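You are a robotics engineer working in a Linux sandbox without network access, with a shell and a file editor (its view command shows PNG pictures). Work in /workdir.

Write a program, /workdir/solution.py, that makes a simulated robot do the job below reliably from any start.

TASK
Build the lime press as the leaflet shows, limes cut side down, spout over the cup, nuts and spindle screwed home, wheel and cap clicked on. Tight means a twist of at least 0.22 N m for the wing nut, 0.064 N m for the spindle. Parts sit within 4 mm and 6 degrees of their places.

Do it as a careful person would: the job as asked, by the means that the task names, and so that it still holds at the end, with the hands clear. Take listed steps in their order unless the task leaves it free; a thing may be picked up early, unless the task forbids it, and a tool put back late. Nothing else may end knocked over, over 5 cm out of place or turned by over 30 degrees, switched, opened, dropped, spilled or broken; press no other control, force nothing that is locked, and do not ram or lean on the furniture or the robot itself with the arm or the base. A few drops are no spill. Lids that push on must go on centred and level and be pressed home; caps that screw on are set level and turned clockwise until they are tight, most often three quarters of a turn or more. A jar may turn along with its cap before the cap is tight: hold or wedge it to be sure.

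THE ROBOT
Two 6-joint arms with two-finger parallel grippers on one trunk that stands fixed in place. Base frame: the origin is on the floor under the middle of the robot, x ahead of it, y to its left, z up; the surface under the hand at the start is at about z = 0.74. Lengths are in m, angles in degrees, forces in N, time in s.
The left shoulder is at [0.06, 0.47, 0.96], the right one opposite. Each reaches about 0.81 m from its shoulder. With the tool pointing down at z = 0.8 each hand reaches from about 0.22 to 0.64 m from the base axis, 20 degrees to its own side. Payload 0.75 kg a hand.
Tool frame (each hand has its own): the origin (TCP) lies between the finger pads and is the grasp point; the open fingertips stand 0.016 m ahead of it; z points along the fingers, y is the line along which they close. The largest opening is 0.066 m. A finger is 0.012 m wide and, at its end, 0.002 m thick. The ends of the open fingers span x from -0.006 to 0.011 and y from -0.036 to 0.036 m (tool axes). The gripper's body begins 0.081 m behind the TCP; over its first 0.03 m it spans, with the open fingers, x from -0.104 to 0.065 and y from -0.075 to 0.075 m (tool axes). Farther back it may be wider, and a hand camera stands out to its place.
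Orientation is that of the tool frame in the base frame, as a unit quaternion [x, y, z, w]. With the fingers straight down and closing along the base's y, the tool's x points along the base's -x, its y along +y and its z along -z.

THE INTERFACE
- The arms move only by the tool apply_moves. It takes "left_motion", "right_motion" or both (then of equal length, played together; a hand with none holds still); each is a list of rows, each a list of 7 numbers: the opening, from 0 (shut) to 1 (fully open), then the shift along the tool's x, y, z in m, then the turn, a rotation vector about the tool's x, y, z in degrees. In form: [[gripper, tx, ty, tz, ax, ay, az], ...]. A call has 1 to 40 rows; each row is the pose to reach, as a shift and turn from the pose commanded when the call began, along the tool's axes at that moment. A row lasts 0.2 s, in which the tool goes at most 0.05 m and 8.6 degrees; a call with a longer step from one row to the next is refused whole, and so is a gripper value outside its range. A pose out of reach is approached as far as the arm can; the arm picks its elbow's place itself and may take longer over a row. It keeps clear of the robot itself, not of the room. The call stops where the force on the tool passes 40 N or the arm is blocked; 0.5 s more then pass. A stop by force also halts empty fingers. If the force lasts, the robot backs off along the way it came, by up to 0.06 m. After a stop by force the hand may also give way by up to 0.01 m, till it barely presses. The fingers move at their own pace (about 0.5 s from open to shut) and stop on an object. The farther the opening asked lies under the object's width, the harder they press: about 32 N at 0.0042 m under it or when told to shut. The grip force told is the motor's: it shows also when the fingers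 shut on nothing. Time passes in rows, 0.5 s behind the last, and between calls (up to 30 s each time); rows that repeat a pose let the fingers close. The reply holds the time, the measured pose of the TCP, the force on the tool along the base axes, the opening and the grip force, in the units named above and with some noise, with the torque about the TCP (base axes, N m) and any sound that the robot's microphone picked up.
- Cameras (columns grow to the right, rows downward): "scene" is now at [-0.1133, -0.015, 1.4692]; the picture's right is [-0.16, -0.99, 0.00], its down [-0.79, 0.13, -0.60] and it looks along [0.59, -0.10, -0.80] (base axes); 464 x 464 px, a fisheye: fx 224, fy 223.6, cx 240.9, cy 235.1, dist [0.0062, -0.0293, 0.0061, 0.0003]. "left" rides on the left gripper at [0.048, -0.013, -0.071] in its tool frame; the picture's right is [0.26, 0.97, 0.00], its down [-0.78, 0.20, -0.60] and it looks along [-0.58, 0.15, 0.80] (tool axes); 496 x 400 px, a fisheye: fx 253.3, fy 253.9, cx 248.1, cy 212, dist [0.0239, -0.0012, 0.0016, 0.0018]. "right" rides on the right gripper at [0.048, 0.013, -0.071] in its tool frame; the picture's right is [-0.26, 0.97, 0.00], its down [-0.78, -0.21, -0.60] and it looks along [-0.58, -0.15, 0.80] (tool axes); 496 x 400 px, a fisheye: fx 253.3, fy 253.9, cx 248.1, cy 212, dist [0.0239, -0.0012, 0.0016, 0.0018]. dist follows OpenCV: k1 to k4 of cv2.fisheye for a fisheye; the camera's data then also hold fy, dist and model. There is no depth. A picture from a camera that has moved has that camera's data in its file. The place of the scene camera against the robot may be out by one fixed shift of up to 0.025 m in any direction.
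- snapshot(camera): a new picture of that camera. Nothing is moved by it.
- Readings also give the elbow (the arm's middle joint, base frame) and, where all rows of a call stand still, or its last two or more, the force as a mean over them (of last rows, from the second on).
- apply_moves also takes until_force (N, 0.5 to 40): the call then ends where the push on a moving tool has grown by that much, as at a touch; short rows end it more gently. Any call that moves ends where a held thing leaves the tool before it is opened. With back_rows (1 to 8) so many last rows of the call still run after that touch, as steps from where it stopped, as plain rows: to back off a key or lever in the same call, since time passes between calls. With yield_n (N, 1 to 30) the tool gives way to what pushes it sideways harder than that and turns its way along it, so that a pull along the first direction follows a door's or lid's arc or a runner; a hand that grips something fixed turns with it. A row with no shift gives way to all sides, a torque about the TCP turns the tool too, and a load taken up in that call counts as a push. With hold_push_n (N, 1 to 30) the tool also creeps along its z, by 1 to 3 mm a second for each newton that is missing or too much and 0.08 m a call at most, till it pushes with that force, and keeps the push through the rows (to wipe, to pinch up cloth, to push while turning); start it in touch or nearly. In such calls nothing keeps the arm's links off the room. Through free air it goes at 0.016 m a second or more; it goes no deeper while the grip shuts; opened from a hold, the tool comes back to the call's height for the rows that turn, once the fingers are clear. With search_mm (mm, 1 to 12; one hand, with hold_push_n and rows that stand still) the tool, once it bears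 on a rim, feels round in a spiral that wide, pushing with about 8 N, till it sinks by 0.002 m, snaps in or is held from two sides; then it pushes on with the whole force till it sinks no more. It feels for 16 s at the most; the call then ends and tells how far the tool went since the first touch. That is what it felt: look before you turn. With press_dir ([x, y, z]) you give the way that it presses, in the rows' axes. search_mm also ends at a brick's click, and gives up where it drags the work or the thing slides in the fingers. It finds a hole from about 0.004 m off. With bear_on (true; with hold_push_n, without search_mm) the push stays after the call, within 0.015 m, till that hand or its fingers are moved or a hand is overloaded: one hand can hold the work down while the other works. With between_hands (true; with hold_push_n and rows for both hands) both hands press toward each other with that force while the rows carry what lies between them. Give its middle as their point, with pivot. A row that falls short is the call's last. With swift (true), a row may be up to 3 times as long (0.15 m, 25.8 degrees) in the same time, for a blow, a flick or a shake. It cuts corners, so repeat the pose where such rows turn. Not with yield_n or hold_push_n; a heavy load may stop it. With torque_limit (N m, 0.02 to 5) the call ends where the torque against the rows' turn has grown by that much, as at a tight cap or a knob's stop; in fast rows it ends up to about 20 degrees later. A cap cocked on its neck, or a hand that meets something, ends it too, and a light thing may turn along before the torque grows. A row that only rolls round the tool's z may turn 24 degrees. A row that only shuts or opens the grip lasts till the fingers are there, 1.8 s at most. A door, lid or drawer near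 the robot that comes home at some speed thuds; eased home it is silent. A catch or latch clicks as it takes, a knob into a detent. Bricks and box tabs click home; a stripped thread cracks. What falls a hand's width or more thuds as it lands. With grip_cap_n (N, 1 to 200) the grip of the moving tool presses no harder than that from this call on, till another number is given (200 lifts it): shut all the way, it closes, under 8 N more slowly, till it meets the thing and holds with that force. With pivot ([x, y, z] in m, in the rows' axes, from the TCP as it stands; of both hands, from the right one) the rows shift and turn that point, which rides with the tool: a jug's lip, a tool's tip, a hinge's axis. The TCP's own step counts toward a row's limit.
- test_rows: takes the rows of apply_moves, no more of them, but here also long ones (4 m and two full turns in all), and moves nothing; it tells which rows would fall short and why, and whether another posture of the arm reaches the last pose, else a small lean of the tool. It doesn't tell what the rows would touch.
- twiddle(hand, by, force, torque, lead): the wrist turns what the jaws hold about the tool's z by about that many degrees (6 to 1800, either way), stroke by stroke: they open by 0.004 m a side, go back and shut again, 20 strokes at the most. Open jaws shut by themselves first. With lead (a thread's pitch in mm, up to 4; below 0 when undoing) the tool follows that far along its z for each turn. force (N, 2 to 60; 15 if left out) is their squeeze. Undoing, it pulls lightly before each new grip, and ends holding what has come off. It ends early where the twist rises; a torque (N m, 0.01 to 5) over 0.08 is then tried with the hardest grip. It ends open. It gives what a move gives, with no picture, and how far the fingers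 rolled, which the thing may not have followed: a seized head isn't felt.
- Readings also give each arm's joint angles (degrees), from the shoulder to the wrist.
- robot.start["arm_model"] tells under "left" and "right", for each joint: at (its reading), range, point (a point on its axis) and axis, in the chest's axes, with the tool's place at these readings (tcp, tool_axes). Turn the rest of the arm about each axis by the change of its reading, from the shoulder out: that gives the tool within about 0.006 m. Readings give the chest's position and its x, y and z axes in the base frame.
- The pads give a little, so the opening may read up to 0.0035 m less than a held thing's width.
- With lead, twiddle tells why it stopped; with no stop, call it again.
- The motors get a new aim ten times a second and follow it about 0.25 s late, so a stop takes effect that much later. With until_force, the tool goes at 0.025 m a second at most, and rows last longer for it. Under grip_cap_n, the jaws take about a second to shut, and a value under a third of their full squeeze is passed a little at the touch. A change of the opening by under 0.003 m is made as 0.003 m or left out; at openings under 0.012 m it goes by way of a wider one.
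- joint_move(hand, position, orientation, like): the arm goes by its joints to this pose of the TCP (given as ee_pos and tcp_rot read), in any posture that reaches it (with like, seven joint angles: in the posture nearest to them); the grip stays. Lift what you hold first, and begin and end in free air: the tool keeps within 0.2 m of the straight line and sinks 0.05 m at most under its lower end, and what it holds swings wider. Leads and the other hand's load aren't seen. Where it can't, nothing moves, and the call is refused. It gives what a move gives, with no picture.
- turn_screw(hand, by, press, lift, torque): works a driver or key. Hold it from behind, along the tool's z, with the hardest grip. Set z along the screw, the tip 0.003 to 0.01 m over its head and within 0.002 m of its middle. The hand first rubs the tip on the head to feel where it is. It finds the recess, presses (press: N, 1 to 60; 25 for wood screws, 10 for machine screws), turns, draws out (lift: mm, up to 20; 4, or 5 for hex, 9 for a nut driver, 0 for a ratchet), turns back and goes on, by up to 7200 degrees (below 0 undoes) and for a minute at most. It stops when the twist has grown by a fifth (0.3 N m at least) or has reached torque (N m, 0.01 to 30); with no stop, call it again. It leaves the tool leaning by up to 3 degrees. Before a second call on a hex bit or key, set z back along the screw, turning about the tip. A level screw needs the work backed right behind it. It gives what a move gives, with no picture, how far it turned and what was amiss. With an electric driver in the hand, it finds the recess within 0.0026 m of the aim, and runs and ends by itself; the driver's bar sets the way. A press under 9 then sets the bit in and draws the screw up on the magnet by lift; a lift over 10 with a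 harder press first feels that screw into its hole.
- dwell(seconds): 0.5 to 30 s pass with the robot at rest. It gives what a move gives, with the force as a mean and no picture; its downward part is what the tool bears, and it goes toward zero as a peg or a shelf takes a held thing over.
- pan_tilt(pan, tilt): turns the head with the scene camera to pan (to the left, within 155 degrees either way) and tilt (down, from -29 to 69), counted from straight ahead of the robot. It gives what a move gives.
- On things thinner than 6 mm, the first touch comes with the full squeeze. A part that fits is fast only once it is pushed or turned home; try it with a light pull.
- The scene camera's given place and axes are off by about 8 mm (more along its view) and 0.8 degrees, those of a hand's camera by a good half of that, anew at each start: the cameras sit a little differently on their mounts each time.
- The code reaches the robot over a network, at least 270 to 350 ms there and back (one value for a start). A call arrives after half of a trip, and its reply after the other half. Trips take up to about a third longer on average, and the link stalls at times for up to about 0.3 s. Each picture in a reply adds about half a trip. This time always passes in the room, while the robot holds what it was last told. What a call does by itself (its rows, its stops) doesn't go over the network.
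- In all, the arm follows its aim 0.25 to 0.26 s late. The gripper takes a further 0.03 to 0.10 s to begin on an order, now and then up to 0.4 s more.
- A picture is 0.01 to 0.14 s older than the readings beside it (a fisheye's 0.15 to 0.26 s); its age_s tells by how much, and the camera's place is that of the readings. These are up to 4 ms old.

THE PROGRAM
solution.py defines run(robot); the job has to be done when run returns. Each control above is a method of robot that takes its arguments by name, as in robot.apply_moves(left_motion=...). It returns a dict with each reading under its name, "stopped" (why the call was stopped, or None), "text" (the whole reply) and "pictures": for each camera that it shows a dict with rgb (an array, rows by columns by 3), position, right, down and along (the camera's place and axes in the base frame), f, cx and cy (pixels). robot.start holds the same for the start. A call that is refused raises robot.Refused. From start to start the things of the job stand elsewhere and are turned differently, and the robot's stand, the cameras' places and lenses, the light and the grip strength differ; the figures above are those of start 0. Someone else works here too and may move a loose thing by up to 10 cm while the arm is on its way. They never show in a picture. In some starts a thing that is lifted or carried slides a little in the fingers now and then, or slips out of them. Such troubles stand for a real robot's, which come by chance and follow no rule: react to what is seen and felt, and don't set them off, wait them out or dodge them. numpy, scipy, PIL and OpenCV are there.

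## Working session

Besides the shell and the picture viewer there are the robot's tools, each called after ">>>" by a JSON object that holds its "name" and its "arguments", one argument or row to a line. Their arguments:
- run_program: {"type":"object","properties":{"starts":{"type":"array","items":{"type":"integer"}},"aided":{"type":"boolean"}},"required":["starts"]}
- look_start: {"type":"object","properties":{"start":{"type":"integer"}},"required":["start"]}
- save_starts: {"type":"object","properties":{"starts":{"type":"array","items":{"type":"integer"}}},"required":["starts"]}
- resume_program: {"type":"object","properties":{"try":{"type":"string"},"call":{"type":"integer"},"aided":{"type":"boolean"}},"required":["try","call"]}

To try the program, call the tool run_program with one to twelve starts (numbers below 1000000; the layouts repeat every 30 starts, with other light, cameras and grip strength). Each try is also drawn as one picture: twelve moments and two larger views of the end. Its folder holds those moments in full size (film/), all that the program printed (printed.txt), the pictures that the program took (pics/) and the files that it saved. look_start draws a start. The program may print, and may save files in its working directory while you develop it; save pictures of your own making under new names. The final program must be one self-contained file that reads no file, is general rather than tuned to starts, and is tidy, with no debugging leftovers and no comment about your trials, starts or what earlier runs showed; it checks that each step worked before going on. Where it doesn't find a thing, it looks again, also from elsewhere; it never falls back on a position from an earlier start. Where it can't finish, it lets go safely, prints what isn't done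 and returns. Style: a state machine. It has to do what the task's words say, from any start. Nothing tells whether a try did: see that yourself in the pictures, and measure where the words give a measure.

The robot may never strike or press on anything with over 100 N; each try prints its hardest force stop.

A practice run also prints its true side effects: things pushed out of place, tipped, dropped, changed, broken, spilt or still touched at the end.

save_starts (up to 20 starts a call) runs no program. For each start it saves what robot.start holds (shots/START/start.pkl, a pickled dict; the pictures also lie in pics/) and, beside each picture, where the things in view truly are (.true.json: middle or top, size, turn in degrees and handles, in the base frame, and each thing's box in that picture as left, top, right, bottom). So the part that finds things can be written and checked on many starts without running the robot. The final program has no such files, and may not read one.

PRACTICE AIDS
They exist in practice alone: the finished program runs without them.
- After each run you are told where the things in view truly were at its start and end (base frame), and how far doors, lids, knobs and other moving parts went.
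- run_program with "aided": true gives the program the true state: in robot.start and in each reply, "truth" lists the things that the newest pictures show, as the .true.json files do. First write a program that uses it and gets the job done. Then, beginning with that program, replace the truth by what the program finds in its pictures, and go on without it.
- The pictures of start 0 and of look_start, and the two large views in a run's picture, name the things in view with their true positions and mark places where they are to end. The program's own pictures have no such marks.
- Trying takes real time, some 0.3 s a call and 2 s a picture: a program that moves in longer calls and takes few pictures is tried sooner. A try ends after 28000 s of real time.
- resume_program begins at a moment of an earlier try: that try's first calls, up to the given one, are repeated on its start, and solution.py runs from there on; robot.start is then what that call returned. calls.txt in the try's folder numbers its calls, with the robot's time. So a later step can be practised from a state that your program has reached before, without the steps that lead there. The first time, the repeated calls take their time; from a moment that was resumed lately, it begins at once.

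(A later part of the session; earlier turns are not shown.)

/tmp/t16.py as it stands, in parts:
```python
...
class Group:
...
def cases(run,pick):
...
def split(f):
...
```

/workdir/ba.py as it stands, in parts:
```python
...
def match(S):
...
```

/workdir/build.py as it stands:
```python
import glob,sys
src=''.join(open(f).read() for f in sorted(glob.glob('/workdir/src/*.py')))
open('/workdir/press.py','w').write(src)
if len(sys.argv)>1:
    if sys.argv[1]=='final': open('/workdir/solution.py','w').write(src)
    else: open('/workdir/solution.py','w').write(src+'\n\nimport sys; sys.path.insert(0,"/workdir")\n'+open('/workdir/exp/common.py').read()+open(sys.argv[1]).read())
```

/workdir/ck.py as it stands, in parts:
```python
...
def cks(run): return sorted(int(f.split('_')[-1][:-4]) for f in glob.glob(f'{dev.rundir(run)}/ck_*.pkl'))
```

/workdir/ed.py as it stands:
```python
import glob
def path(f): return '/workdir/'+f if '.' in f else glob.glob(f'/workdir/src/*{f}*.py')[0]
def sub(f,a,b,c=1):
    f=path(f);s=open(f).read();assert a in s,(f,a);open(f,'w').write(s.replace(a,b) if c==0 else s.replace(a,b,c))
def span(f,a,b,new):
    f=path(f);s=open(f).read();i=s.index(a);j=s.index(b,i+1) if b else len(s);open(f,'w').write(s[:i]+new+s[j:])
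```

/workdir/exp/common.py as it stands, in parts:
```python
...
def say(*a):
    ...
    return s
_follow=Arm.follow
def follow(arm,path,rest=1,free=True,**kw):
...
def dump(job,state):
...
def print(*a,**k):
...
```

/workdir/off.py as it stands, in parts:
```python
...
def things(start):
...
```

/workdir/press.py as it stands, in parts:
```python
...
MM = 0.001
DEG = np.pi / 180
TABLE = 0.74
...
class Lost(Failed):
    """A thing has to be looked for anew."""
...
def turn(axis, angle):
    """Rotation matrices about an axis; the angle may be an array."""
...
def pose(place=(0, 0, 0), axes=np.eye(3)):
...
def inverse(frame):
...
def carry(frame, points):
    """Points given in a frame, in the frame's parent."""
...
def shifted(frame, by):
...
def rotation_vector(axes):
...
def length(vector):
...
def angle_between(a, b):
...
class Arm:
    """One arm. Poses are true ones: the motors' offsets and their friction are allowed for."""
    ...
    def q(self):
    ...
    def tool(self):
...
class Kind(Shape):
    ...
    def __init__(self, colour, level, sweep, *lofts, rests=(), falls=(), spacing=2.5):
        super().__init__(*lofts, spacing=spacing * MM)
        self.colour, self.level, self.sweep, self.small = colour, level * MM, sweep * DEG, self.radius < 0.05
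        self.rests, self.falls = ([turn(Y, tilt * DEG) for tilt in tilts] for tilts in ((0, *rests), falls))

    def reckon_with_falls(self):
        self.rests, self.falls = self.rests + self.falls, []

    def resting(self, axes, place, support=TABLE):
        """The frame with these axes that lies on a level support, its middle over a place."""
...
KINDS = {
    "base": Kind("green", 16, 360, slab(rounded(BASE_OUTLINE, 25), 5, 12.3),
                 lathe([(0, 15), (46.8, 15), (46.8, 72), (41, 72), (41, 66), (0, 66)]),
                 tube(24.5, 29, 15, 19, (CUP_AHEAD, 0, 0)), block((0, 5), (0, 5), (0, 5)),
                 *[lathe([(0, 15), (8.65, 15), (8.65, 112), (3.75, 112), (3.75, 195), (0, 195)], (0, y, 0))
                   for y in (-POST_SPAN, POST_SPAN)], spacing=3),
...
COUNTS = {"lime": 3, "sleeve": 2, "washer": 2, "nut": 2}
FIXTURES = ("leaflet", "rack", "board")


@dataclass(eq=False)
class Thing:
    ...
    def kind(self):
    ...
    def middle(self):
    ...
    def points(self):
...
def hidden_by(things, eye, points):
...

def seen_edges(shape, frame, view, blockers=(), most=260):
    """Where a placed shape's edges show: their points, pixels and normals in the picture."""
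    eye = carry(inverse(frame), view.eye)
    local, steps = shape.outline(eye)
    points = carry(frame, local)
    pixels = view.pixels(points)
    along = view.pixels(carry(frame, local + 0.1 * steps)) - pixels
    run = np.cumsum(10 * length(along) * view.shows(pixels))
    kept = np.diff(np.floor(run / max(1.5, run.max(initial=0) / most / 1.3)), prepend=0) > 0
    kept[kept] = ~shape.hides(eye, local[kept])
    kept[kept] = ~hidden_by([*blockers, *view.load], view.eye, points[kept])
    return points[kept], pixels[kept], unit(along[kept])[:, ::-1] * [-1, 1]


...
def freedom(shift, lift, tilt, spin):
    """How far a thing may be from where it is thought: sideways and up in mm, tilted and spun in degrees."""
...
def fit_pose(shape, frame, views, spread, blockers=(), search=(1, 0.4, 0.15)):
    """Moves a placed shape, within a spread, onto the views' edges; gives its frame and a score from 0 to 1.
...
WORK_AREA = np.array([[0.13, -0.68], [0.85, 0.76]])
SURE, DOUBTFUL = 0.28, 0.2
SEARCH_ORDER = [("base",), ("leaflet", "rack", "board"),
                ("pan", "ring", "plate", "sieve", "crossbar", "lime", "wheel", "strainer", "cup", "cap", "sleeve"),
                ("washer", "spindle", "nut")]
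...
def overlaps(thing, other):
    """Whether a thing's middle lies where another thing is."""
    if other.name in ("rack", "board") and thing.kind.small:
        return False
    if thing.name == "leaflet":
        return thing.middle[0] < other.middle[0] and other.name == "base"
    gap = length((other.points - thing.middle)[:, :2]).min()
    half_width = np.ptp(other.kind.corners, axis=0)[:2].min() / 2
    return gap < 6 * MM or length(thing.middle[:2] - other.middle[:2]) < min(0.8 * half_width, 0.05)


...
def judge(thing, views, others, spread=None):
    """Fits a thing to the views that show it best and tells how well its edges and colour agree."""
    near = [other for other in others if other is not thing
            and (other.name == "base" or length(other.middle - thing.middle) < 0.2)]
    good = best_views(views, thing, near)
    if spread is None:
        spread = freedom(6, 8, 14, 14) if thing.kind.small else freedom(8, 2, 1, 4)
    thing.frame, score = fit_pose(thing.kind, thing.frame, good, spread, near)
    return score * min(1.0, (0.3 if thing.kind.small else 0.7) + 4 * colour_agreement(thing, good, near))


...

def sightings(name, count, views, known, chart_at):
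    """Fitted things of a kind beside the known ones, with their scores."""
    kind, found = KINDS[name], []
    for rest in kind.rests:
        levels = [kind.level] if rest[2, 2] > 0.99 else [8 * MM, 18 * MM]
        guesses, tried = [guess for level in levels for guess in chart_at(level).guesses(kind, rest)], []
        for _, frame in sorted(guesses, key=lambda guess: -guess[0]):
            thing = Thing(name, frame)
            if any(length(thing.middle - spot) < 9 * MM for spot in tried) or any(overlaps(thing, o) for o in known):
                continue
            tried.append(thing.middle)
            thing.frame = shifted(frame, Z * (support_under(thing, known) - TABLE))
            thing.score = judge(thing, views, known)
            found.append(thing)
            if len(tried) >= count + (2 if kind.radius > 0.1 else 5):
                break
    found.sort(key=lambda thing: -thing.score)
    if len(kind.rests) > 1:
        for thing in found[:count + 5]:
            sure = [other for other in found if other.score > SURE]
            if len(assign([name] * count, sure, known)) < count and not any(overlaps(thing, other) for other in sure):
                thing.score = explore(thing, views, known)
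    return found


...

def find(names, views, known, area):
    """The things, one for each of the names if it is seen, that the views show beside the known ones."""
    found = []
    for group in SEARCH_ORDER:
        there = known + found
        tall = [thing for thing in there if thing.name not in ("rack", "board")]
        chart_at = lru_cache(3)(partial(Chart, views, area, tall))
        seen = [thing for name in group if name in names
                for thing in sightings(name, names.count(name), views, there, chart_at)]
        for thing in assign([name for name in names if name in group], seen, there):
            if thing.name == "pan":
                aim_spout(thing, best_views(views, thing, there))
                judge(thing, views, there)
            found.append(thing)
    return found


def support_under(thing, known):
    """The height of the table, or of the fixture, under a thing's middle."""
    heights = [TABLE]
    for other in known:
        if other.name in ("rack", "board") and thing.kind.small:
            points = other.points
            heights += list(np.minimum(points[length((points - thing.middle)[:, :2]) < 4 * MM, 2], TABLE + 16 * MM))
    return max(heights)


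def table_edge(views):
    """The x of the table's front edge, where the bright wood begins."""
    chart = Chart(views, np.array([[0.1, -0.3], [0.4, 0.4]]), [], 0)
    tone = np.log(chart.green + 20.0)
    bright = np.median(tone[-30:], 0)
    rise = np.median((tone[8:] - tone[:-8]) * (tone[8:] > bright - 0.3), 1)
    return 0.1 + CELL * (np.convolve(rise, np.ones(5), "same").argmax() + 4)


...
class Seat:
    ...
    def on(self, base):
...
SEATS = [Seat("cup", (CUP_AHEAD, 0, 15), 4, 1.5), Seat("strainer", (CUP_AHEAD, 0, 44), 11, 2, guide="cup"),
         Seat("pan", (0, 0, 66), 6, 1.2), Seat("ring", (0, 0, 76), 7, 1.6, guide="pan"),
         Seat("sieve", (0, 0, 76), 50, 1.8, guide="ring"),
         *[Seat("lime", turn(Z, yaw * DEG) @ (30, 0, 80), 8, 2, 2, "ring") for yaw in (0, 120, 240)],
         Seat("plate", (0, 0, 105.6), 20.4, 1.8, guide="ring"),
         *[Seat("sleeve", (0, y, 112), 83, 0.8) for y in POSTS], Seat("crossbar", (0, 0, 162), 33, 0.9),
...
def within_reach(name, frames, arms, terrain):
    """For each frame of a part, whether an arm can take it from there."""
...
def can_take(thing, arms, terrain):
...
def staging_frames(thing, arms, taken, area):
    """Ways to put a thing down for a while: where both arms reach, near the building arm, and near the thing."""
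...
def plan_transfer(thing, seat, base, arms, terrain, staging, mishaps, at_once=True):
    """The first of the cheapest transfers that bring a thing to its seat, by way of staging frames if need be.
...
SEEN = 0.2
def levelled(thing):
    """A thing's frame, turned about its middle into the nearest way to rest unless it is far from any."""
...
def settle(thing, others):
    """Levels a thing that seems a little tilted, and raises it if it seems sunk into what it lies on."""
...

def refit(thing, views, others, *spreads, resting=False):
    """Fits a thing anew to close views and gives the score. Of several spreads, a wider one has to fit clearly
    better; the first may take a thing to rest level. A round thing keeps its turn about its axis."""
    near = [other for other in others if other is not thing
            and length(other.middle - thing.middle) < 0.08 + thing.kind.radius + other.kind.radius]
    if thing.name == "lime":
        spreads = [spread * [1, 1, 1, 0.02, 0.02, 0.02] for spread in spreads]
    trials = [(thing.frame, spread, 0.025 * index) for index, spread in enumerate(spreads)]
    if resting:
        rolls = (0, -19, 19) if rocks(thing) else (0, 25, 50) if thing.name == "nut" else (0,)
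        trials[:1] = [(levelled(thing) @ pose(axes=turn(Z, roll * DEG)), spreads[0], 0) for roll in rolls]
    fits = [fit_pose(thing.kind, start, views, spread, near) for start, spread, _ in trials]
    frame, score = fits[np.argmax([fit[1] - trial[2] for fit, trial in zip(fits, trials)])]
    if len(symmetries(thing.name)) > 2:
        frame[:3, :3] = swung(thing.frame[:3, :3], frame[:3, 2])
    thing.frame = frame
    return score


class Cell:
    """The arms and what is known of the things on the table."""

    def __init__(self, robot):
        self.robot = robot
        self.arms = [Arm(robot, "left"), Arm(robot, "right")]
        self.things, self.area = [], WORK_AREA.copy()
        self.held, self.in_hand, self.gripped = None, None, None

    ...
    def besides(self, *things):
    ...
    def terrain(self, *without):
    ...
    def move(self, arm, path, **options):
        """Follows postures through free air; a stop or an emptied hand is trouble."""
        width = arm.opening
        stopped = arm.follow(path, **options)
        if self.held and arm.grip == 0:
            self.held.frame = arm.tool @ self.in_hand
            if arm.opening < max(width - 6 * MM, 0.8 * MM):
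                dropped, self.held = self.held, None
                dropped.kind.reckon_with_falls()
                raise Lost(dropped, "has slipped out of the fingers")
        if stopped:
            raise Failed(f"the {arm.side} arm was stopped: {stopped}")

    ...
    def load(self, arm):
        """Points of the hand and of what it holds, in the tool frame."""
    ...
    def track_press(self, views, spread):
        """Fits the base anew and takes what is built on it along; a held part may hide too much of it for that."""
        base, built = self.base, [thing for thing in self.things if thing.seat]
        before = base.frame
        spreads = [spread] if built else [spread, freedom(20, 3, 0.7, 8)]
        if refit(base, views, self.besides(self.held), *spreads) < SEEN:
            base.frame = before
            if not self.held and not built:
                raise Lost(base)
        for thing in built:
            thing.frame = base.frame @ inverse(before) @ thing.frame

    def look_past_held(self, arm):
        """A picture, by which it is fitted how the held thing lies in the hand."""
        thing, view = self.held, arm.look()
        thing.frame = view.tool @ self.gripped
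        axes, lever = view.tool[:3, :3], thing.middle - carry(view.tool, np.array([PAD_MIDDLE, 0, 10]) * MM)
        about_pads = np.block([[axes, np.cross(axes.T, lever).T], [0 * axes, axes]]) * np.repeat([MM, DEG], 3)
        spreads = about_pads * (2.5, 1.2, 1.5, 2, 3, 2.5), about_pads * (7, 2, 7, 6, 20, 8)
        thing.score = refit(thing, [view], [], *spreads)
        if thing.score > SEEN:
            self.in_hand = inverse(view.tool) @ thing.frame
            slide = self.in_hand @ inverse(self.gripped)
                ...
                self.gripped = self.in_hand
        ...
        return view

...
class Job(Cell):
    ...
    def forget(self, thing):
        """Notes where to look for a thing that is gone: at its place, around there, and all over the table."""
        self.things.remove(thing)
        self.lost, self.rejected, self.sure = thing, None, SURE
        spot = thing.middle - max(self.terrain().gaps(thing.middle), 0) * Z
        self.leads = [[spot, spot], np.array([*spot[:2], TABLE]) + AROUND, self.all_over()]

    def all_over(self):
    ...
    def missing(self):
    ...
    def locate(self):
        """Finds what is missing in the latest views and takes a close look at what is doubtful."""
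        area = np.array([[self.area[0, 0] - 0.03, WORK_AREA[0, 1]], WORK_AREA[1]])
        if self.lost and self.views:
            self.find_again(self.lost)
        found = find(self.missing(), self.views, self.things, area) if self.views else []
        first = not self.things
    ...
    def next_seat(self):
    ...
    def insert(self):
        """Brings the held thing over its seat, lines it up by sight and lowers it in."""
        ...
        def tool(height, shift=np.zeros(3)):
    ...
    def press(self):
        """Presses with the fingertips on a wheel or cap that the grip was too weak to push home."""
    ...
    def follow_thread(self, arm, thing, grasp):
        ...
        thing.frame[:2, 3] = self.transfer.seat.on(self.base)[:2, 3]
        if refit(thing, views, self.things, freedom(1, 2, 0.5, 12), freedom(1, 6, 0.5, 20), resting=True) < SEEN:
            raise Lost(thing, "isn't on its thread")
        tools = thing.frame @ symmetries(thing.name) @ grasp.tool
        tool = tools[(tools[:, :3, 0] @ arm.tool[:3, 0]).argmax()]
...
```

```bash
cd /workdir && cat > /tmp/t17.py <<'EOF'
import sys; sys.path.insert(0,'/tmp')
from t16 import *
from collections import defaultdict
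rng=np.random.default_rng(1);res=defaultdict(list)
for run in sys.argv[1:]:
    for n,s,f,views in cases(run,lambda n,s,f:s.startswith(('insert','screw')) and len(f['views'])==1):
        name=s.split()[-1]
        if s.startswith('screw') and rng.random()<.7: continue
        key=s.split()[0]+' '+name
        t=views[-1].tool;top=carry(inverse(f['frame']),t[:3,3]);top[2]-=.02
        rigid,others=split(f);G=Group(rigid);B=KINDS['base']
        base=Thing('base',f['start'])
        seated=[Thing('base',pose())];loose=[]
        for nm,fr in f['others']:
            if any(q.name==nm and length((q.on(base)-fr)[:3,3])<.012 for q in SEATS): seated.append(Thing(nm,inverse(f['start'])@fr))
            elif length(fr[:3,3]-base.middle)<.08+B.radius+KINDS[nm].radius: loose.append(Thing(nm,fr))
        A=Group(seated);out=defaultdict(list)
        for k in range(3):
            st=shifted(f['start'],rng.uniform(-3,3,3)*MM*[1,1,.4]);mv=st@inverse(f['start'])
            at=lambda fr,ps:[Thing(p.name,fr@p.frame) for p in ps[1:]]
            w=freedom(8,4,.7,2);nw=freedom(1.2,1,.2,.3)
            out[0].append(fit_pose(B,st,views,w,loose+at(st,seated))[0])
            fr=fit_pose(G,st,views,w,[Thing(o.name,mv@o.frame) for o in others])[0];out[1].append(fr)
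            out[2].append(fit_pose(B,fr,views,nw,loose+at(fr,seated))[0])
            fr=fit_pose(A,st,views,w,loose)[0];out[3].append(fr)
            out[4].append(fit_pose(B,fr,views,nw,loose+at(fr,seated))[0])
        pts=np.array([[carry(fr,top) for fr in out[v]] for v in range(5)])*1e3
        ref=np.median(pts[[0,2,4]].reshape(-1,3),0);res[key].append(length((pts-ref)[...,:2]))
for key,v in res.items():
    v=np.array(v);print(f'{key:16}',len(v),'median',np.median(v,(0,2)).round(2).tolist(),'>1.5:',(v>1.5).sum((0,2)),'>3:',(v>3).sum((0,2)))
EOF
(python3 /tmp/t17.py 043.52 043.53 043.42 043.45 > /tmp/o1.txt 2>&1 &  python3 /tmp/t17.py 043.46 043.47 043.49 043.48 > /tmp/o2.txt 2>&1; wait); cat /tmp/o1.txt /tmp/o2.txt; ls runs | grep 043
```

```text
insert cup       4 median [0.02, 0.02, 0.01, 0.02, 0.01] >1.5: [1 1 1 1 1] >3: [1 1 1 1 1]
insert strainer  4 median [0.04, 0.04, 0.02, 0.14, 0.09] >1.5: [0 0 0 0 0] >3: [0 0 0 0 0]
insert pan       4 median [1.4, 1.4, 1.4, 1.83, 1.45] >1.5: [5 5 5 7 5] >3: [1 1 1 1 0]
insert ring      4 median [0.53, 0.53, 0.55, 1.35, 1.24] >1.5: [4 4 4 4 3] >3: [1 1 1 2 0]
insert sieve     4 median [1.09, 1.09, 1.07, 0.24, 0.14] >1.5: [3 3 3 0 0] >3: [2 2 2 0 0]
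insert lime      13 median [0.56, 0.56, 0.55, 0.53, 0.42] >1.5: [10 10 10  9  6] >3: [4 4 4 1 1]
insert plate     5 median [0.05, 0.05, 0.06, 0.5, 0.37] >1.5: [0 0 0 0 0] >3: [0 0 0 0 0]
insert sleeve    8 median [0.12, 0.13, 0.14, 0.74, 0.46] >1.5: [1 0 0 4 3] >3: [0 0 0 1 1]
insert crossbar  4 median [0.44, 0.62, 0.57, 0.58, 0.43] >1.5: [1 1 1 0 0] >3: [0 0 0 0 0]
insert washer    8 median [0.38, 0.57, 0.18, 0.3, 0.21] >1.5: [1 0 0 0 0] >3: [0 0 0 0 0]
insert nut       10 median [0.36, 0.38, 0.25, 0.41, 0.16] >1.5: [3 0 0 0 0] >3: [2 0 0 0 0]
screw nut        12 median [0.55, 0.71, 0.65, 0.4, 0.25] >1.5: [8 1 1 0 1] >3: [1 0 0 0 0]
insert spindle   3 median [0.74, 0.34, 0.38, 0.2, 0.21] >1.5: [2 1 0 0 0] >3: [0 0 0 0 0]
screw spindle    3 median [0.18, 0.99, 0.68, 0.5, 0.43] >1.5: [0 1 0 1 1] >3: [0 0 0 1 1]
insert wheel     3 median [0.52, 0.8, 0.58, 0.49, 0.34] >1.5: [0 3 3 1 1] >3: [0 0 0 0 0]
insert cap       3 median [0.74, 0.68, 0.49, 0.28, 0.22] >1.5: [0 0 0 2 2] >3: [0 0 0 0 0]
Traceback (most recent call last):
  File "/tmp/t17.py", line 6, in <module>
    for n,s,f,views in cases(run,lambda n,s,f:s.startswith(('insert','screw')) and len(f['views'])==1):
                       ~~~~~^^^^^^^^^^^^^^^^^^^^^^^^^^^^^^^^^^^^^^^^^^^^^^^^^^^^^^^^^^^^^^^^^^^^^^^^^^
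  File "/tmp/t16.py", line 16, in cases
    d=fv.rundir(run);L=open(d+'/trace.txt').read().split('\n');F=fv.fits(run);S={s['n']:s for s in snaps(run)}
  File "/workdir/dev.py", line 89, in rundir
    return sorted(glob.glob(f'/workdir/runs/{k}')+glob.glob(f'/workdir/runs/{k}_*'))[0]
           ~~~~~~~~~~~~~~~~~~~~~~~~~~~~~~~~~~~~~~~~~~~~~~~~~~~~~~~~~~~~~~~~~~~~~~~~~^^^
IndexError: list index out of range
043_start42
043_start43
043_start44
043_start45
043_start48
043_start49
043_start51
043_start52
043_start53
043_start54
043_start56
```

```bash
cd /workdir && cat > /tmp/t17.py <<'EOF'
import sys; sys.path.insert(0,'/tmp')
from t16 import *
from collections import defaultdict
import pickle
rng=np.random.default_rng(1);res=defaultdict(list)
for run in sys.argv[2:]:
    for n,s,f,views in cases(run,lambda n,s,f:s.startswith(('insert','screw')) and len(f['views'])==1):
        name=s.split()[-1]
        if s.startswith('screw') and rng.random()<.7: continue
        key=s.split()[0]+' '+name
        t=views[-1].tool;top=carry(inverse(f['frame']),t[:3,3]);top[2]-=.02
        B=KINDS['base']
        base=Thing('base',f['start'])
        seated=[Thing('base',pose())];loose=[]
        for nm,fr in f['others']:
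            if any(q.name==nm and length((q.on(base)-fr)[:3,3])<.012 for q in SEATS): seated.append(Thing(nm,inverse(f['start'])@fr))
            elif length(fr[:3,3]-base.middle)<.08+B.radius+KINDS[nm].radius: loose.append(Thing(nm,fr))
        A=Group(seated);out=defaultdict(list)
        for k in (0,1.5,4):
            st=shifted(f['start'],rng.uniform(-k,k,3)*MM*[1,1,.4])
            at=lambda fr:[Thing(p.name,fr@p.frame) for p in seated[1:]]
            w=freedom(8,4,.7,2);nw=freedom(1.2,1,.2,.3);mid=freedom(2.5,2,.4,.5)
            c=[fit_pose(B,st,views,w,loose+at(st))[0],fit_pose(B,st,views,mid,loose+at(st))[0],fit_pose(A,st,views,w,loose)[0],fit_pose(A,st,views,mid,loose)[0]]
            out[0].append(c[0])
            r=[fit_pose(B,fr,views,nw,loose+at(fr),()) for fr in c]
            g=[fit_pose(A,fr,views,nw,loose,())[1] for fr,_ in r]
            def best(ix,wg=1): return r[max(ix,key=lambda i:r[i][1]+wg*g[i])][0]
            out[1].append(best([2]));out[2].append(best([1,2]));out[3].append(best([0,1,2,3]));out[4].append(best([0,1,2,3],0));out[5].append(best([1,2],0))
        pts=np.array([[carry(fr,top) for fr in out[v]] for v in range(6)])*1e3
        ref=np.median(pts[[2,3,4]].reshape(-1,3),0);res[key].append(length((pts-ref)[...,:2]))
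pickle.dump(dict(res),open(sys.argv[1],'wb'))
EOF
(python3 /tmp/t17.py /tmp/r1.pkl 043.52 043.53 043.42 043.45 043.56 > /tmp/o1.txt 2>&1 &  python3 /tmp/t17.py /tmp/r2.pkl 043.51 043.54 043.49 043.48 043.43 > /tmp/o2.txt 2>&1; wait); cat /tmp/o1.txt /tmp/o2.txt; python3 -c "
import pickle,numpy as np
a,b=[pickle.load(open(f'/tmp/r{i}.pkl','rb')) for i in (1,2)]
for key in a:
    v=np.array(a[key]+b.get(key,[]));print(f'{key:16}',len(v),'median',np.median(v,(0,2)).round(2).tolist(),'>1.5:',(v>1.5).sum((0,2)),'>3:',(v>3).sum((0,2)))
"
```

```text
insert cup       10 median [0.04, 0.04, 0.02, 0.02, 0.02, 0.02] >1.5: [3 3 0 0 0 0] >3: [2 2 0 0 0 0]
insert strainer  10 median [0.09, 0.05, 0.05, 0.05, 0.06, 0.08] >1.5: [0 0 0 0 0 0] >3: [0 0 0 0 0 0]
insert pan       10 median [0.47, 0.64, 0.55, 0.42, 0.3, 0.55] >1.5: [8 9 5 7 6 5] >3: [2 5 2 2 1 2]
insert ring      10 median [0.56, 0.11, 0.11, 0.14, 0.37, 0.29] >1.5: [8 2 1 1 3 2] >3: [4 1 0 0 0 0]
insert sieve     10 median [0.44, 0.1, 0.12, 0.07, 0.15, 0.22] >1.5: [7 0 0 1 4 2] >3: [0 0 0 0 0 0]
insert lime      32 median [0.77, 0.13, 0.13, 0.1, 0.45, 0.27] >1.5: [22  9  6  2 18 16] >3: [9 0 0 0 6 5]
insert plate     13 median [0.1, 0.21, 0.08, 0.05, 0.09, 0.09] >1.5: [2 1 0 0 0 0] >3: [0 1 0 0 0 0]
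insert sleeve    20 median [0.3, 0.25, 0.18, 0.13, 0.25, 0.25] >1.5: [3 0 0 0 3 0] >3: [0 0 0 0 0 0]
insert crossbar  11 median [0.45, 0.08, 0.1, 0.13, 0.24, 0.14] >1.5: [6 0 0 0 2 2] >3: [1 0 0 0 0 0]
insert washer    19 median [0.26, 0.26, 0.13, 0.1, 0.13, 0.19] >1.5: [4 0 0 0 0 0] >3: [2 0 0 0 0 0]
insert nut       19 median [0.3, 0.23, 0.17, 0.15, 0.21, 0.18] >1.5: [6 1 0 0 0 0] >3: [5 0 0 0 0 0]
screw nut        30 median [0.59, 0.33, 0.24, 0.2, 0.43, 0.4] >1.5: [12  3  0  0  7  1] >3: [2 0 0 0 0 0]
insert spindle   6 median [0.77, 0.27, 0.21, 0.1, 0.41, 0.62] >1.5: [5 0 0 0 2 2] >3: [3 0 0 0 1 1]
screw spindle    6 median [0.62, 0.17, 0.13, 0.08, 0.1, 0.19] >1.5: [4 1 1 0 1 2] >3: [1 0 0 0 1 0]
insert wheel     6 median [0.43, 0.22, 0.18, 0.2, 0.4, 0.28] >1.5: [1 0 0 0 0 1] >3: [0 0 0 0 0 0]
insert cap       6 median [0.4, 0.17, 0.14, 0.13, 0.29, 0.16] >1.5: [1 0 0 0 0 1] >3: [1 0 0 0 0 0]
```

```bash
cd /workdir && cat > /tmp/e1.py <<'EOF'
import sys; sys.path.insert(0,'/workdir')
from ed import *
# B: the press as one shape
sub('40_fit','''def seen_edges(''','''class Group:
    """Things that move together, as one shape in the frame of the first."""

    def __init__(self, things):
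        self.middle, self.small = things[0].kind.middle, False
        self.parts = [Thing(thing.name, inverse(things[0].frame) @ thing.frame) for thing in things]

    def placed(self, frame):
        return [Thing(part.name, frame @ part.frame) for part in self.parts]

    def outline(self, eye):
        outlines = [(part.frame, *part.kind.outline(carry(inverse(part.frame), eye))) for part in self.parts]
        return (np.concatenate([carry(frame, points) for frame, points, _ in outlines]),
                np.concatenate([steps @ frame[:3, :3].T for frame, _, steps in outlines]))

    def hides(self, eye, points):
        return hidden_by(self.parts, eye, points)


def seen_edges(''')
sub('70_cell','''def refit(thing, views''','''def neighbours(thing, others):
    return [other for other in others if other is not thing
            and length(other.middle - thing.middle) < 0.08 + thing.kind.radius + other.kind.radius]


def refit(thing, views''')
sub('70_cell','''    near = [other for other in others if other is not thing
            and length(other.middle - thing.middle) < 0.08 + thing.kind.radius + other.kind.radius]
    if thing.name == "lime":''','''    near = neighbours(thing, others)
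    if thing.name == "lime":''')
sub('70_cell','''class Cell:''','''def fit_press(press, views, loose, spread):
    """The frame and score of the base, the first of the press's things. The others, which have some play, only
    serve to find it and to tell a true fit from a chance one."""
    base, whole, fine = press[0], Group(press), freedom(1.2, 1, 0.2, 0.3)
    trials = [(base.kind, base.frame, np.minimum(spread, freedom(2.5, 2, 0.4, 0.5)), loose + press[1:]),
              (whole, levelled(base), spread, loose)]
    if len(press) == 1:
        trials.append((whole, base.frame, freedom(20, 3, 0.7, 8), loose))
    starts = [fit_pose(shape, frame, views, room, blockers)[0] for shape, frame, room, blockers in trials]
    fits = [fit_pose(base.kind, start, views, fine, loose + whole.placed(start)[1:], ()) for start in starts]
    return max(fits, key=lambda fit: fit[1] + fit_pose(whole, fit[0], views, fine, loose, ())[1])


class Cell:''')
span('70_cell','''        base, built = self.base, [thing for''','''    def look_past_held''','''        press = [self.base, *[thing for thing in self.things if thing.seat]]
        frame, score = fit_press(press, views, neighbours(self.base, self.besides(self.held, *press)), spread)
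        if score > SEEN:
            change = frame @ inverse(self.base.frame)
            for thing in press:
                thing.frame = change @ thing.frame
        elif len(press) == 1 and not self.held:
            raise Lost(self.base)

''')
# C
sub('80_job','''        if refit(thing, views, self.things, freedom(1, 2, 0.5, 12), freedom(1, 6, 0.5, 20), resting=True) < SEEN:
            raise Lost(thing, "isn't on its thread")
''','''        reckoned = thing.frame
        if refit(thing, views, self.things, freedom(1, 2, 0.5, 12), freedom(1, 6, 0.5, 20), resting=True) < SEEN:
            thing.frame = reckoned
''')
s=open('/workdir/exp/common.py').read()
s=s.replace('''_follow=Arm.follow''','''_fit_press=fit_press
def fit_press(press,views,loose,spread):
    thing=press[0];f0=thing.frame;t0=time.process_time();frame,s=_fit_press(press,views,loose,spread);T=views[-1].tool
    d=carry(frame,thing.kind.middle)-carry(f0,thing.kind.middle);r=rotation_vector(frame[:3,:3]@f0[:3,:3].T)
    say('   fit','',thing.name,[v.n for v in views],f'{s:.2f}',T[:3,:3].T@d*1e3,T[:3,:3].T@r/DEG,f'{time.process_time()-t0:.1f}s')
    pickle.dump(dict(name=thing.name,held=False,views=[(v.n,v.frame,v.tool,v.opening,v.arm.side,v.arm.mount) for v in views],start=f0,frame=frame,score=s,spread=[spread],others=[(o.name,o.frame) for o in loose+press[1:]]),FITS);FITS.flush()
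    return frame,s
_follow=Arm.follow''')
open('/workdir/exp/common.py','w').write(s)
EOF
python3 /tmp/e1.py; python3 build.py; grep -n "missing" runs/043_start5[234]/trace.txt | cut -c1-220 | head -40
```

```text
runs/043_start52/trace.txt:25:42 117s/359 [('leaflet', np.float64(0.32)), ('nut', np.float64(0.33))] missing []
runs/043_start52/trace.txt:265:227 592s/807 [('leaflet', np.float64(0.32)), ('nut', np.float64(0.33))] missing []
runs/043_start52/trace.txt:923:739 1734s/1570 [('leaflet', np.float64(0.32)), ('nut', np.float64(0.33))] missing []
runs/043_start52/trace.txt:1047:850 2018s/1794 [('leaflet', np.float64(0.32)), ('nut', np.float64(0.31))] missing []
runs/043_start53/trace.txt:23:38 80s/354 [('pan', np.float64(0.32))] missing []
runs/043_start53/trace.txt:286:235 598s/808 [] missing []
runs/043_start53/trace.txt:661:525 1293s/1271 [] missing []
runs/043_start53/trace.txt:905:734 1778s/1644 [] missing []
runs/043_start53/trace.txt:925:748 1824s/1692 [] missing []
runs/043_start53/trace.txt:945:762 1866s/1728 [] missing []
runs/043_start53/trace.txt:1003:806 1980s/1809 [] missing []
runs/043_start53/trace.txt:1045:839 2079s/1877 [] missing ['nut']
runs/043_start53/trace.txt:1058:855 2149s/1917 [] missing ['nut']
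runs/043_start53/trace.txt:1080:885 2257s/1983 [] missing []
runs/043_start53/trace.txt:1098:897 2318s/2027 [] missing ['nut']
runs/043_start53/trace.txt:1108:907 2365s/2056 [] missing ['nut']
runs/043_start53/trace.txt:1132:941 2511s/2130 [] missing ['nut']
runs/043_start53/trace.txt:1153:970 2615s/2187 [('nut', np.float64(0.33))] missing []
runs/043_start53/trace.txt:1182:992 2731s/2253 [] missing ['nut']
runs/043_start53/trace.txt:1194:1004 2787s/2287 [] missing ['nut']
runs/043_start53/trace.txt:1218:1039 2939s/2363 [] missing ['nut']
runs/043_start53/trace.txt:1243:1074 3079s/2438 [] missing ['nut']
runs/043_start54/trace.txt:25:42 122s/368 [] missing []
runs/043_start54/trace.txt:887:709 1686s/1524 [('pan', np.float64(0.33))] missing ['washer']
runs/043_start54/trace.txt:895:717 1709s/1536 [('pan', np.float64(0.33))] missing ['washer']
runs/043_start54/trace.txt:916:746 1809s/1586 [('pan', np.float64(0.33))] missing ['washer']
runs/043_start54/trace.txt:938:776 1915s/1637 [('pan', np.float64(0.33))] missing ['washer']
runs/043_start54/trace.txt:960:806 2022s/1692 [('pan', np.float64(0.33))] missing ['washer']
runs/043_start54/trace.txt:982:836 2129s/1744 [('pan', np.float64(0.33))] missing ['washer']
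```

```bash
cd /workdir && cat > /tmp/e2.py <<'EOF'
import sys; sys.path.insert(0,'/workdir')
from ed import *
span('50_find','''def support_under(''','''def table_edge(''','''def support_under(thing, known):
    """The height of the table, or of the fixture or base, under a thing's middle."""
    levels, around = [0], turn(Z, np.arange(4) * np.pi / 2) @ (3.5 * MM * X)
    for other in known if thing.kind.small else []:
        spot = carry(inverse(other.frame), thing.middle) * [1, 1, 0]
        levels += [level for level in SUPPORTS.get(other.name, ())
                   if other.kind.hides(spot + Z, spot + around + (level - 5) * MM * Z).any()]
    return TABLE + max(levels) * MM


''')
sub('16_parts','''FIXTURES = ("leaflet", "rack", "board")
''','''FIXTURES = ("leaflet", "rack", "board")
SUPPORTS = {"rack": (8, 16), "board": (8,), "base": (15,)}
''')
sub('16_parts','''        self.rests, self.falls = ([turn(Y, tilt * DEG) for tilt in tilts] for tilts in ((0, *rests), falls))
''','''        self.rests, self.falls = ([turn(Y, tilt * DEG) for tilt in tilts] for tilts in ((0, *rests), falls))
        self.fallen = False
''')
sub('16_parts','''self.rests, self.falls = self.rests + self.falls, []''','''self.rests, self.falls, self.fallen = self.rests + self.falls, [], True''')
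sub('50_find','''    if other.name in ("rack", "board") and thing.kind.small:
        return False
''','''    if other.name in ("rack", "board") and thing.kind.small:
        return False
    if other.name == "base" and thing.kind.small and thing.kind.fallen:
        return length((other.points - thing.middle)[other.points[:, 2] > TABLE + 0.03, :2]).min() < 12 * MM
''')
sub('70_cell','''                dropped.kind.reckon_with_falls()
''','')
sub('80_job','''        self.things.remove(thing)
        self.lost, self.rejected, self.sure = thing, None, SURE
''','''        self.things.remove(thing)
        if thing.points[:, 2].min() > support_under(thing, self.things) + 0.012:
            thing.kind.reckon_with_falls()
        self.lost, self.rejected, self.sure = thing, None, SURE
''')
EOF
python3 /tmp/e2.py; python3 build.py; sed -n 1020,1110p runs/043_start53/trace.txt | grep -E "STATE|PRINT|missing|fit" | cut -c1-200
```

```text
819 2023s/1835    fit HELD nut [819] 0.44 [-0.3  0.  -0.4] [ 0.5 -0.6 -0. ] 0.1s
819 2023s/1835    fit  base [817, 819] 0.41 [ 0.1  0.  -0.2] [0. 0. 0.] 0.1s
824 2031s/1841    fit HELD nut [824] 0.47 [-0.4  0.  -0.3] [ 0.5  0.  -0.3] 0.1s
826 2034s/1844 STATE screw left nut seat w17 lean0
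829 2039s/1851    fit  base [829] 0.27 [-0.9 -1.   0.2] [ 0.  -0.1 -0. ] 0.1s
829 2039s/1851    fit  nut [829] 0.13 [0.8 0.5 1.4] [ -0.3   1.1 -48. ] 0.1s
829 2039s/1851 PRINT screw: the nut isn't on its thread
829 2039s/1851 STATE recover left nut seat w17 lean0
830 2042s/1852 STATE choose
830 2042s/1852 STATE search
834 2051s/1857 STATE locate
839 2079s/1877 [] missing ['nut']
839 2079s/1877 STATE choose
839 2079s/1877 STATE search
850 2124s/1896 STATE locate
855 2149s/1917 [] missing ['nut']
855 2149s/1917 STATE choose
855 2149s/1917 STATE search
885 2257s/1966 STATE locate
885 2257s/1983 [] missing []
885 2257s/1983 STATE choose
885 2257s/1990 STATE pick right nut stage w34 lean114
888 2286s/2001    fit  nut [888] 0.20 [ 1.5 -5.3  1.1] [-0.1  0.   0.1] 0.1s
890 2288s/2003    fit  nut [888, 890] 0.16 [-0.1  2.5  0.5] [-1.9 -0.   2.8] 0.2s
890 2288s/2003 PRINT pick: the nut isn't where it should be
890 2288s/2003 STATE recover right nut stage w34 lean114
891 2291s/2004 STATE choose
891 2291s/2004 STATE search
897 2318s/2014 STATE locate
897 2318s/2027 [] missing ['nut']
897 2318s/2027 STATE choose
897 2318s/2027 STATE search
907 2365s/2045 STATE locate
907 2365s/2056 [] missing ['nut']
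907 2365s/2056 STATE choose
907 2365s/2056 STATE search
```

```bash
cd /workdir && cat > /tmp/t18.py <<'EOF'
import sys; sys.path.insert(0,'/workdir')
from ck import *
import off,time
def test(run,ck,name,ranges):
    job=load(run,ck);KINDS[name].reckon_with_falls()
    area=np.array([[job.area[0, 0] - 0.03, WORK_AREA[0, 1]], WORK_AREA[1]])
    print(run,job.missing(),job.area[0,0],job.base.frame[:3,3])
    for lo,hi in ranges:
        arms,views=off.load(run,job.arms,lo,hi);t0=time.time()
        found=find(job.missing(),views,job.things,area)
        print([v.n for v in views],[(t.name,t.middle,round(t.score,2),t.frame[2,2].round(2)) for t in found],round(time.time()-t0))
        yield job,found
for job,found in test('043.53',830,'nut',[(831,834),(840,850),(856,885),(892,897),(898,907),(942,970)]):
    for t in found:
        if t.middle[0]>.3:
            settle(t,job.things);ter=job.terrain(t);print('can take',can_take(t,job.arms,ter))
            try:
                staging=staging_frames(t,job.arms,ter.maps[0]>0,job.area)
                tr=plan_transfer(t,job.next_seat(),job.base,job.arms,ter,staging,job.mishaps);print(tr.arm.side,tr.seat,tr.grasp.width,angle_between(tr.grasp.tool[:3,2],-Z)/DEG)
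            except Failed as e: print(e)
for job,found in test('043.54',704,'washer',[(705,709),(710,716)]): pass
EOF
python3 /tmp/t18.py
```

```text
043.53 ['nut'] 0.21100000000000002 [0.465 0.188 0.743]
[832, 834] [('nut', array([ 0.199, -0.153,  0.742]), np.float64(0.29), np.float64(0.21))] 9
[841, 844, 847, 850] [('nut', array([0.74 , 0.731, 0.748]), np.float64(0.28), np.float64(-0.1))] 10
can take False
the nut can't be brought to its place as it seems to lie
[858, 860, 862, 864, 867, 870, 873, 876, 879, 881, 883, 885] [('nut', array([ 0.199, -0.05 ,  0.751]), np.float64(0.33), np.float64(-0.04))] 10
[894, 897] [] 10
[899, 902, 905, 907] [] 9
[943, 945, 947, 949, 952, 955, 958, 961, 964, 966, 968, 970] [('nut', array([ 0.188, -0.037,  0.752]), np.float64(0.33), np.float64(0.17))] 9
043.54 ['washer'] 0.21100000000000002 [0.438 0.187 0.741]
[707, 709] [('washer', array([ 0.491, -0.3  ,  0.75 ]), np.float64(0.5), np.float64(1.0))] 1
[711, 713, 715] [('washer', array([ 0.49 , -0.298,  0.752]), np.float64(0.55), np.float64(1.0))] 1
```

```bash
cd /workdir && cat > /tmp/t19.py <<'EOF'
import sys; sys.path.insert(0,'/workdir')
from ck import *
job=load('043.53',830);ter=job.terrain();b=job.base
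rng=np.random.default_rng(0)
for name in ('nut','washer','cap','spindle'):
  k=KINDS[name];k.reckon_with_falls()
  for rest in k.rests[:2]:
    fs=[]
    while len(fs)<60:
        p=carry(b.frame,np.array([rng.uniform(-60,140),rng.uniform(-105,105),0])*MM)
        t=Thing(name,k.resting(turn(Z,rng.uniform(0,6.28))@rest,p,TABLE+.015))
        if support_under(t,job.things)>TABLE+.01 and not overlaps(t,b) and not any(overlaps(t,o) for o in job.things if o.seat): fs.append(t.frame)
    print(name,rest[2,2].round(1),within_reach(name,np.array(fs),job.arms,ter).mean())
EOF
python3 /tmp/t19.py
```

```text
nut 1.0 0.4166666666666667
nut 0.0 0.6
washer 1.0 0.2
cap 1.0 0.65
cap 0.0 0.3
spindle 1.0 0.8833333333333333
spindle 0.1 0.6333333333333333
```

```bash
cd /workdir && cat > /tmp/t20.py <<'EOF'
import sys; sys.path.insert(0,'/workdir')
from ck import *
import off,glob,os
for d in sorted(glob.glob('runs/04[0-3]_start*')):
    run=d[5:8]+'.'+d.split('start')[1];c=[n for n in cks(run) if n>=38]
    if not c: continue
    try: job=load(run,c[0])
    except Exception as e: continue
    if not job.things: 
        job=load(run,c[1])
    k=int(d.split('start')[1]);T=off.things(k)
    m=sorted((t['centre'][0],t['name']) for t in T)[:2]
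    mine=sorted((t.middle[0],t.name) for t in job.things)[:1]
    print(run,'edge %.3f'%job.area[0,0],m,mine, 'ymax',max(t['centre'][1] for t in T),'ymin',min(t['centre'][1] for t in T),'xmax',max(t['centre'][0] for t in T))
EOF
python3 /tmp/t20.py
```

```text
041.0 edge 0.211 [(0.22, 'juice cup'), (0.223, 'lime half')] [(np.float64(0.22240483983342746), 'cup')] ymax 0.543 ymin -0.455 xmax 0.54
041.1 edge 0.210 [(0.244, 'lime half'), (0.253, 'juice cup')] [(np.float64(0.23099442198787618), 'cap')] ymax 0.457 ymin -0.527 xmax 0.632
041.2 edge 0.262 [(0.292, 'lime half'), (0.308, 'juice cup')] [(np.float64(0.27662223056788454), 'spindle')] ymax 0.514 ymin -0.39 xmax 0.683
041.3 edge 0.213 [(0.267, 'juice cup'), (0.271, 'pip strainer')] [(np.float64(0.2521382185549913), 'cap')] ymax 0.529 ymin -0.395 xmax 0.68
041.4 edge 0.259 [(0.304, 'wing nut'), (0.36, 'press plate')] [(np.float64(0.30211577639987297), 'nut')] ymax 0.39 ymin -0.573 xmax 0.637
042.31 edge 0.210 [(0.244, 'lime half'), (0.253, 'juice cup')] [(np.float64(0.23146762799827808), 'cap')] ymax 0.457 ymin -0.527 xmax 0.632
042.32 edge 0.261 [(0.292, 'lime half'), (0.308, 'juice cup')] [(np.float64(0.27727878932941974), 'spindle')] ymax 0.514 ymin -0.39 xmax 0.683
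042.34 edge 0.259 [(0.304, 'wing nut'), (0.36, 'press plate')] [(np.float64(0.3031440542735942), 'nut')] ymax 0.39 ymin -0.573 xmax 0.637
042.35 edge 0.214 [(0.242, 'lime half'), (0.263, 'lime half')] [(np.float64(0.23975858203301284), 'nut')] ymax 0.412 ymin -0.476 xmax 0.624
042.36 edge 0.207 [(0.267, 'pip strainer'), (0.287, 'press plate')] [(np.float64(0.24217012929089368), 'cap')] ymax 0.426 ymin -0.532 xmax 0.667
042.37 edge 0.204 [(0.236, 'lime half'), (0.245, 'pip strainer')] [(np.float64(0.22731132389238806), 'lime')] ymax 0.45 ymin -0.494 xmax 0.712
042.39 edge 0.204 [(0.269, 'lime half'), (0.274, 'pip strainer')] [(np.float64(0.22260836190293942), 'nut')] ymax 0.511 ymin -0.438 xmax 0.615
042.40 edge 0.211 [(0.231, 'lime half'), (0.243, 'pip strainer')] [(np.float64(0.23211861350341548), 'lime')] ymax 0.57 ymin -0.343 xmax 0.594
042.41 edge 0.216 [(0.251, 'pip strainer'), (0.253, 'lime half')] [(np.float64(0.24632896162313894), 'cap')] ymax 0.503 ymin -0.492 xmax 0.726
043.42 edge 0.214 [(0.263, 'lime half'), (0.28, 'juice cup')] [(np.float64(0.23443667069355129), 'nut')] ymax 0.461 ymin -0.511 xmax 0.649
043.43 edge 0.207 [(0.234, 'lime half'), (0.269, 'pip strainer')] [(np.float64(0.2281340306607361), 'lime')] ymax 0.558 ymin -0.43 xmax 0.629
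043.44 edge 0.255 [(0.285, 'lime half'), (0.295, 'lime half')] [(np.float64(0.276914183669375), 'lime')] ymax 0.488 ymin -0.493 xmax 0.732
043.45 edge 0.259 [(0.296, 'lime half'), (0.319, 'juice cup')] [(np.float64(0.29512856794316455), 'lime')] ymax 0.607 ymin -0.409 xmax 0.683
043.48 edge 0.213 [(0.252, 'lime half'), (0.267, 'juice cup')] [(np.float64(0.25195820349056314), 'lime')] ymax 0.464 ymin -0.426 xmax 0.595
043.49 edge 0.208 [(0.203, 'wing nut'), (0.232, 'juice cup')] [(np.float64(0.20271591553619536), 'nut')] ymax 0.577 ymin -0.223 xmax 0.672
043.51 edge 0.264 [(0.293, 'brass sleeve'), (0.336, 'pip strainer')] [(np.float64(0.29856992288734846), 'sleeve')] ymax 0.499 ymin -0.465 xmax 0.62
043.52 edge 0.258 [(0.326, 'juice cup'), (0.335, 'pip strainer')] [(np.float64(0.3219323029274624), 'cup')] ymax 0.47 ymin -0.543 xmax 0.659
043.53 edge 0.211 [(0.237, 'lime half'), (0.267, 'lime half')] [(np.float64(0.23214184841011712), 'lime')] ymax 0.441 ymin -0.502 xmax 0.586
043.54 edge 0.211 [(0.253, 'lime half'), (0.263, 'press plate')] [(np.float64(0.2505848762720838), 'lime')] ymax 0.447 ymin -0.493 xmax 0.656
043.56 edge 0.301 [(0.325, 'lime half'), (0.362, 'juice cup')] [(np.float64(0.3129020415189711), 'lime')] ymax 0.42 ymin -0.496 xmax 0.674
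```

```bash
cd /workdir && cat > /tmp/e3.py <<'EOF'
import sys; sys.path.insert(0,'/workdir')
from ed import *
sub('50_find','def sightings(name, count, views, known, chart_at):','def sightings(name, count, views, known, chart_at, edge):')
sub('50_find','''            tried.append(thing.middle)
            thing.frame = shifted(frame, Z * (support_under(thing, known) - TABLE))
''','''            support = support_under(thing, known)
            if thing.middle[0] < edge and support == TABLE and name not in FIXTURES:
                continue
            tried.append(thing.middle)
            thing.frame = shifted(frame, Z * (support - TABLE))
''')
sub('50_find','''def find(names, views, known, area):
    """The things, one for each of the names if it is seen, that the views show beside the known ones."""
    found = []
    for group in SEARCH_ORDER:
        there = known + found
        tall = [thing for thing in there if thing.name not in ("rack", "board")]
        chart_at = lru_cache(3)(partial(Chart, views, area, tall))
        seen = [thing for name in group if name in names
                for thing in sightings(name, names.count(name), views, there, chart_at)]
''','''def find(names, views, known, edge):
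    """The things, one for each of the names if it is seen, that the views show beside the known ones and behind
    the table's edge."""
    area, found = np.array([[edge - 0.03, WORK_AREA[0, 1]], WORK_AREA[1]]), []
    flat = SUPPORTS if any(KINDS[name].fallen for name in names) else FIXTURES[1:]
    for group in SEARCH_ORDER:
        there = known + found
        chart_at = lru_cache(3)(partial(Chart, views, area, [thing for thing in there if thing.name not in flat]))
        seen = [thing for name in group if name in names
                for thing in sightings(name, names.count(name), views, there, chart_at, edge)]
''')
sub('80_job','''        area = np.array([[self.area[0, 0] - 0.03, WORK_AREA[0, 1]], WORK_AREA[1]])
        if self.lost''','''        if self.lost''')
sub('80_job','self.views, self.things, area) if self.views','self.views, self.things, self.area[0, 0]) if self.views')
EOF
python3 /tmp/e3.py; python3 build.py; sed -i 's/job.things,area)/job.things,job.area[0,0])/' /tmp/t18.py; python3 /tmp/t18.py; grep -rn "find(" *.py | grep -v "^press\|^solution" | head
```

```text
043.53 ['nut'] 0.21100000000000002 [0.465 0.188 0.743]
[832, 834] [('nut', array([0.213, 0.13 , 0.751]), np.float64(0.25), np.float64(0.05))] 8
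[841, 844, 847, 850] [('nut', array([0.473, 0.097, 0.766]), np.float64(0.25), np.float64(1.0))] 13
can take False
the nut can't be brought to its place as it seems to lie
[858, 860, 862, 864, 867, 870, 873, 876, 879, 881, 883, 885] [('nut', array([0.473, 0.097, 0.766]), np.float64(0.43), np.float64(1.0))] 11
can take False
the nut can't be brought to its place as it seems to lie
[894, 897] [] 9
[899, 902, 905, 907] [('nut', array([0.474, 0.098, 0.765]), np.float64(0.46), np.float64(1.0))] 10
can take False
the nut can't be brought to its place as it seems to lie
[943, 945, 947, 949, 952, 955, 958, 961, 964, 966, 968, 970] [('nut', array([0.473, 0.098, 0.766]), np.float64(0.45), np.float64(1.0))] 13
can take False
the nut can't be brought to its place as it seems to lie
043.54 ['washer'] 0.21100000000000002 [0.438 0.187 0.741]
[707, 709] [('washer', array([ 0.491, -0.3  ,  0.75 ]), np.float64(0.5), np.float64(1.0))] 1
[711, 713, 715] [('washer', array([ 0.49 , -0.298,  0.752]), np.float64(0.55), np.float64(1.0))] 1
det.py:13:    known=P.find(ALL,V,[],area)
```

```bash
cd /workdir && python3 - <<'EOF'
import re,glob,numpy as np
for f in sorted(glob.glob('runs/04[23]_start*/trace.txt')):
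    L=open(f).read().split('\n');st=''
    for i,l in enumerate(L):
        if ' STATE ' in l: st=l.split('STATE')[1]
        m=re.match(r'\d+ \S+\s+[lr] (\d+)\s+\[(.*?)\] err \[(.*?)\] \[(.*?)\] F \[(.*?)\]',l)
        if m:
            e=np.array(m[3].split(),float);F=np.array(m[5].split(),float)
            if (F[2]>14.4) and '_start43' not in f and '_start44' not in f: print(f[5:16],st,'|',l[:150],'<<' if 'PRINT' in L[i+1] else '')
EOF
```

```text
042_start41  pick right nut stage w39 lean40 | 799 1860s/1596    r 4  [304.4 -66.9 757.6] err [ 6.9  2.1 -4.2] [-0.5  0.3  1.6] F [-8.4 -7.4 18.8] op52.6   <<
```

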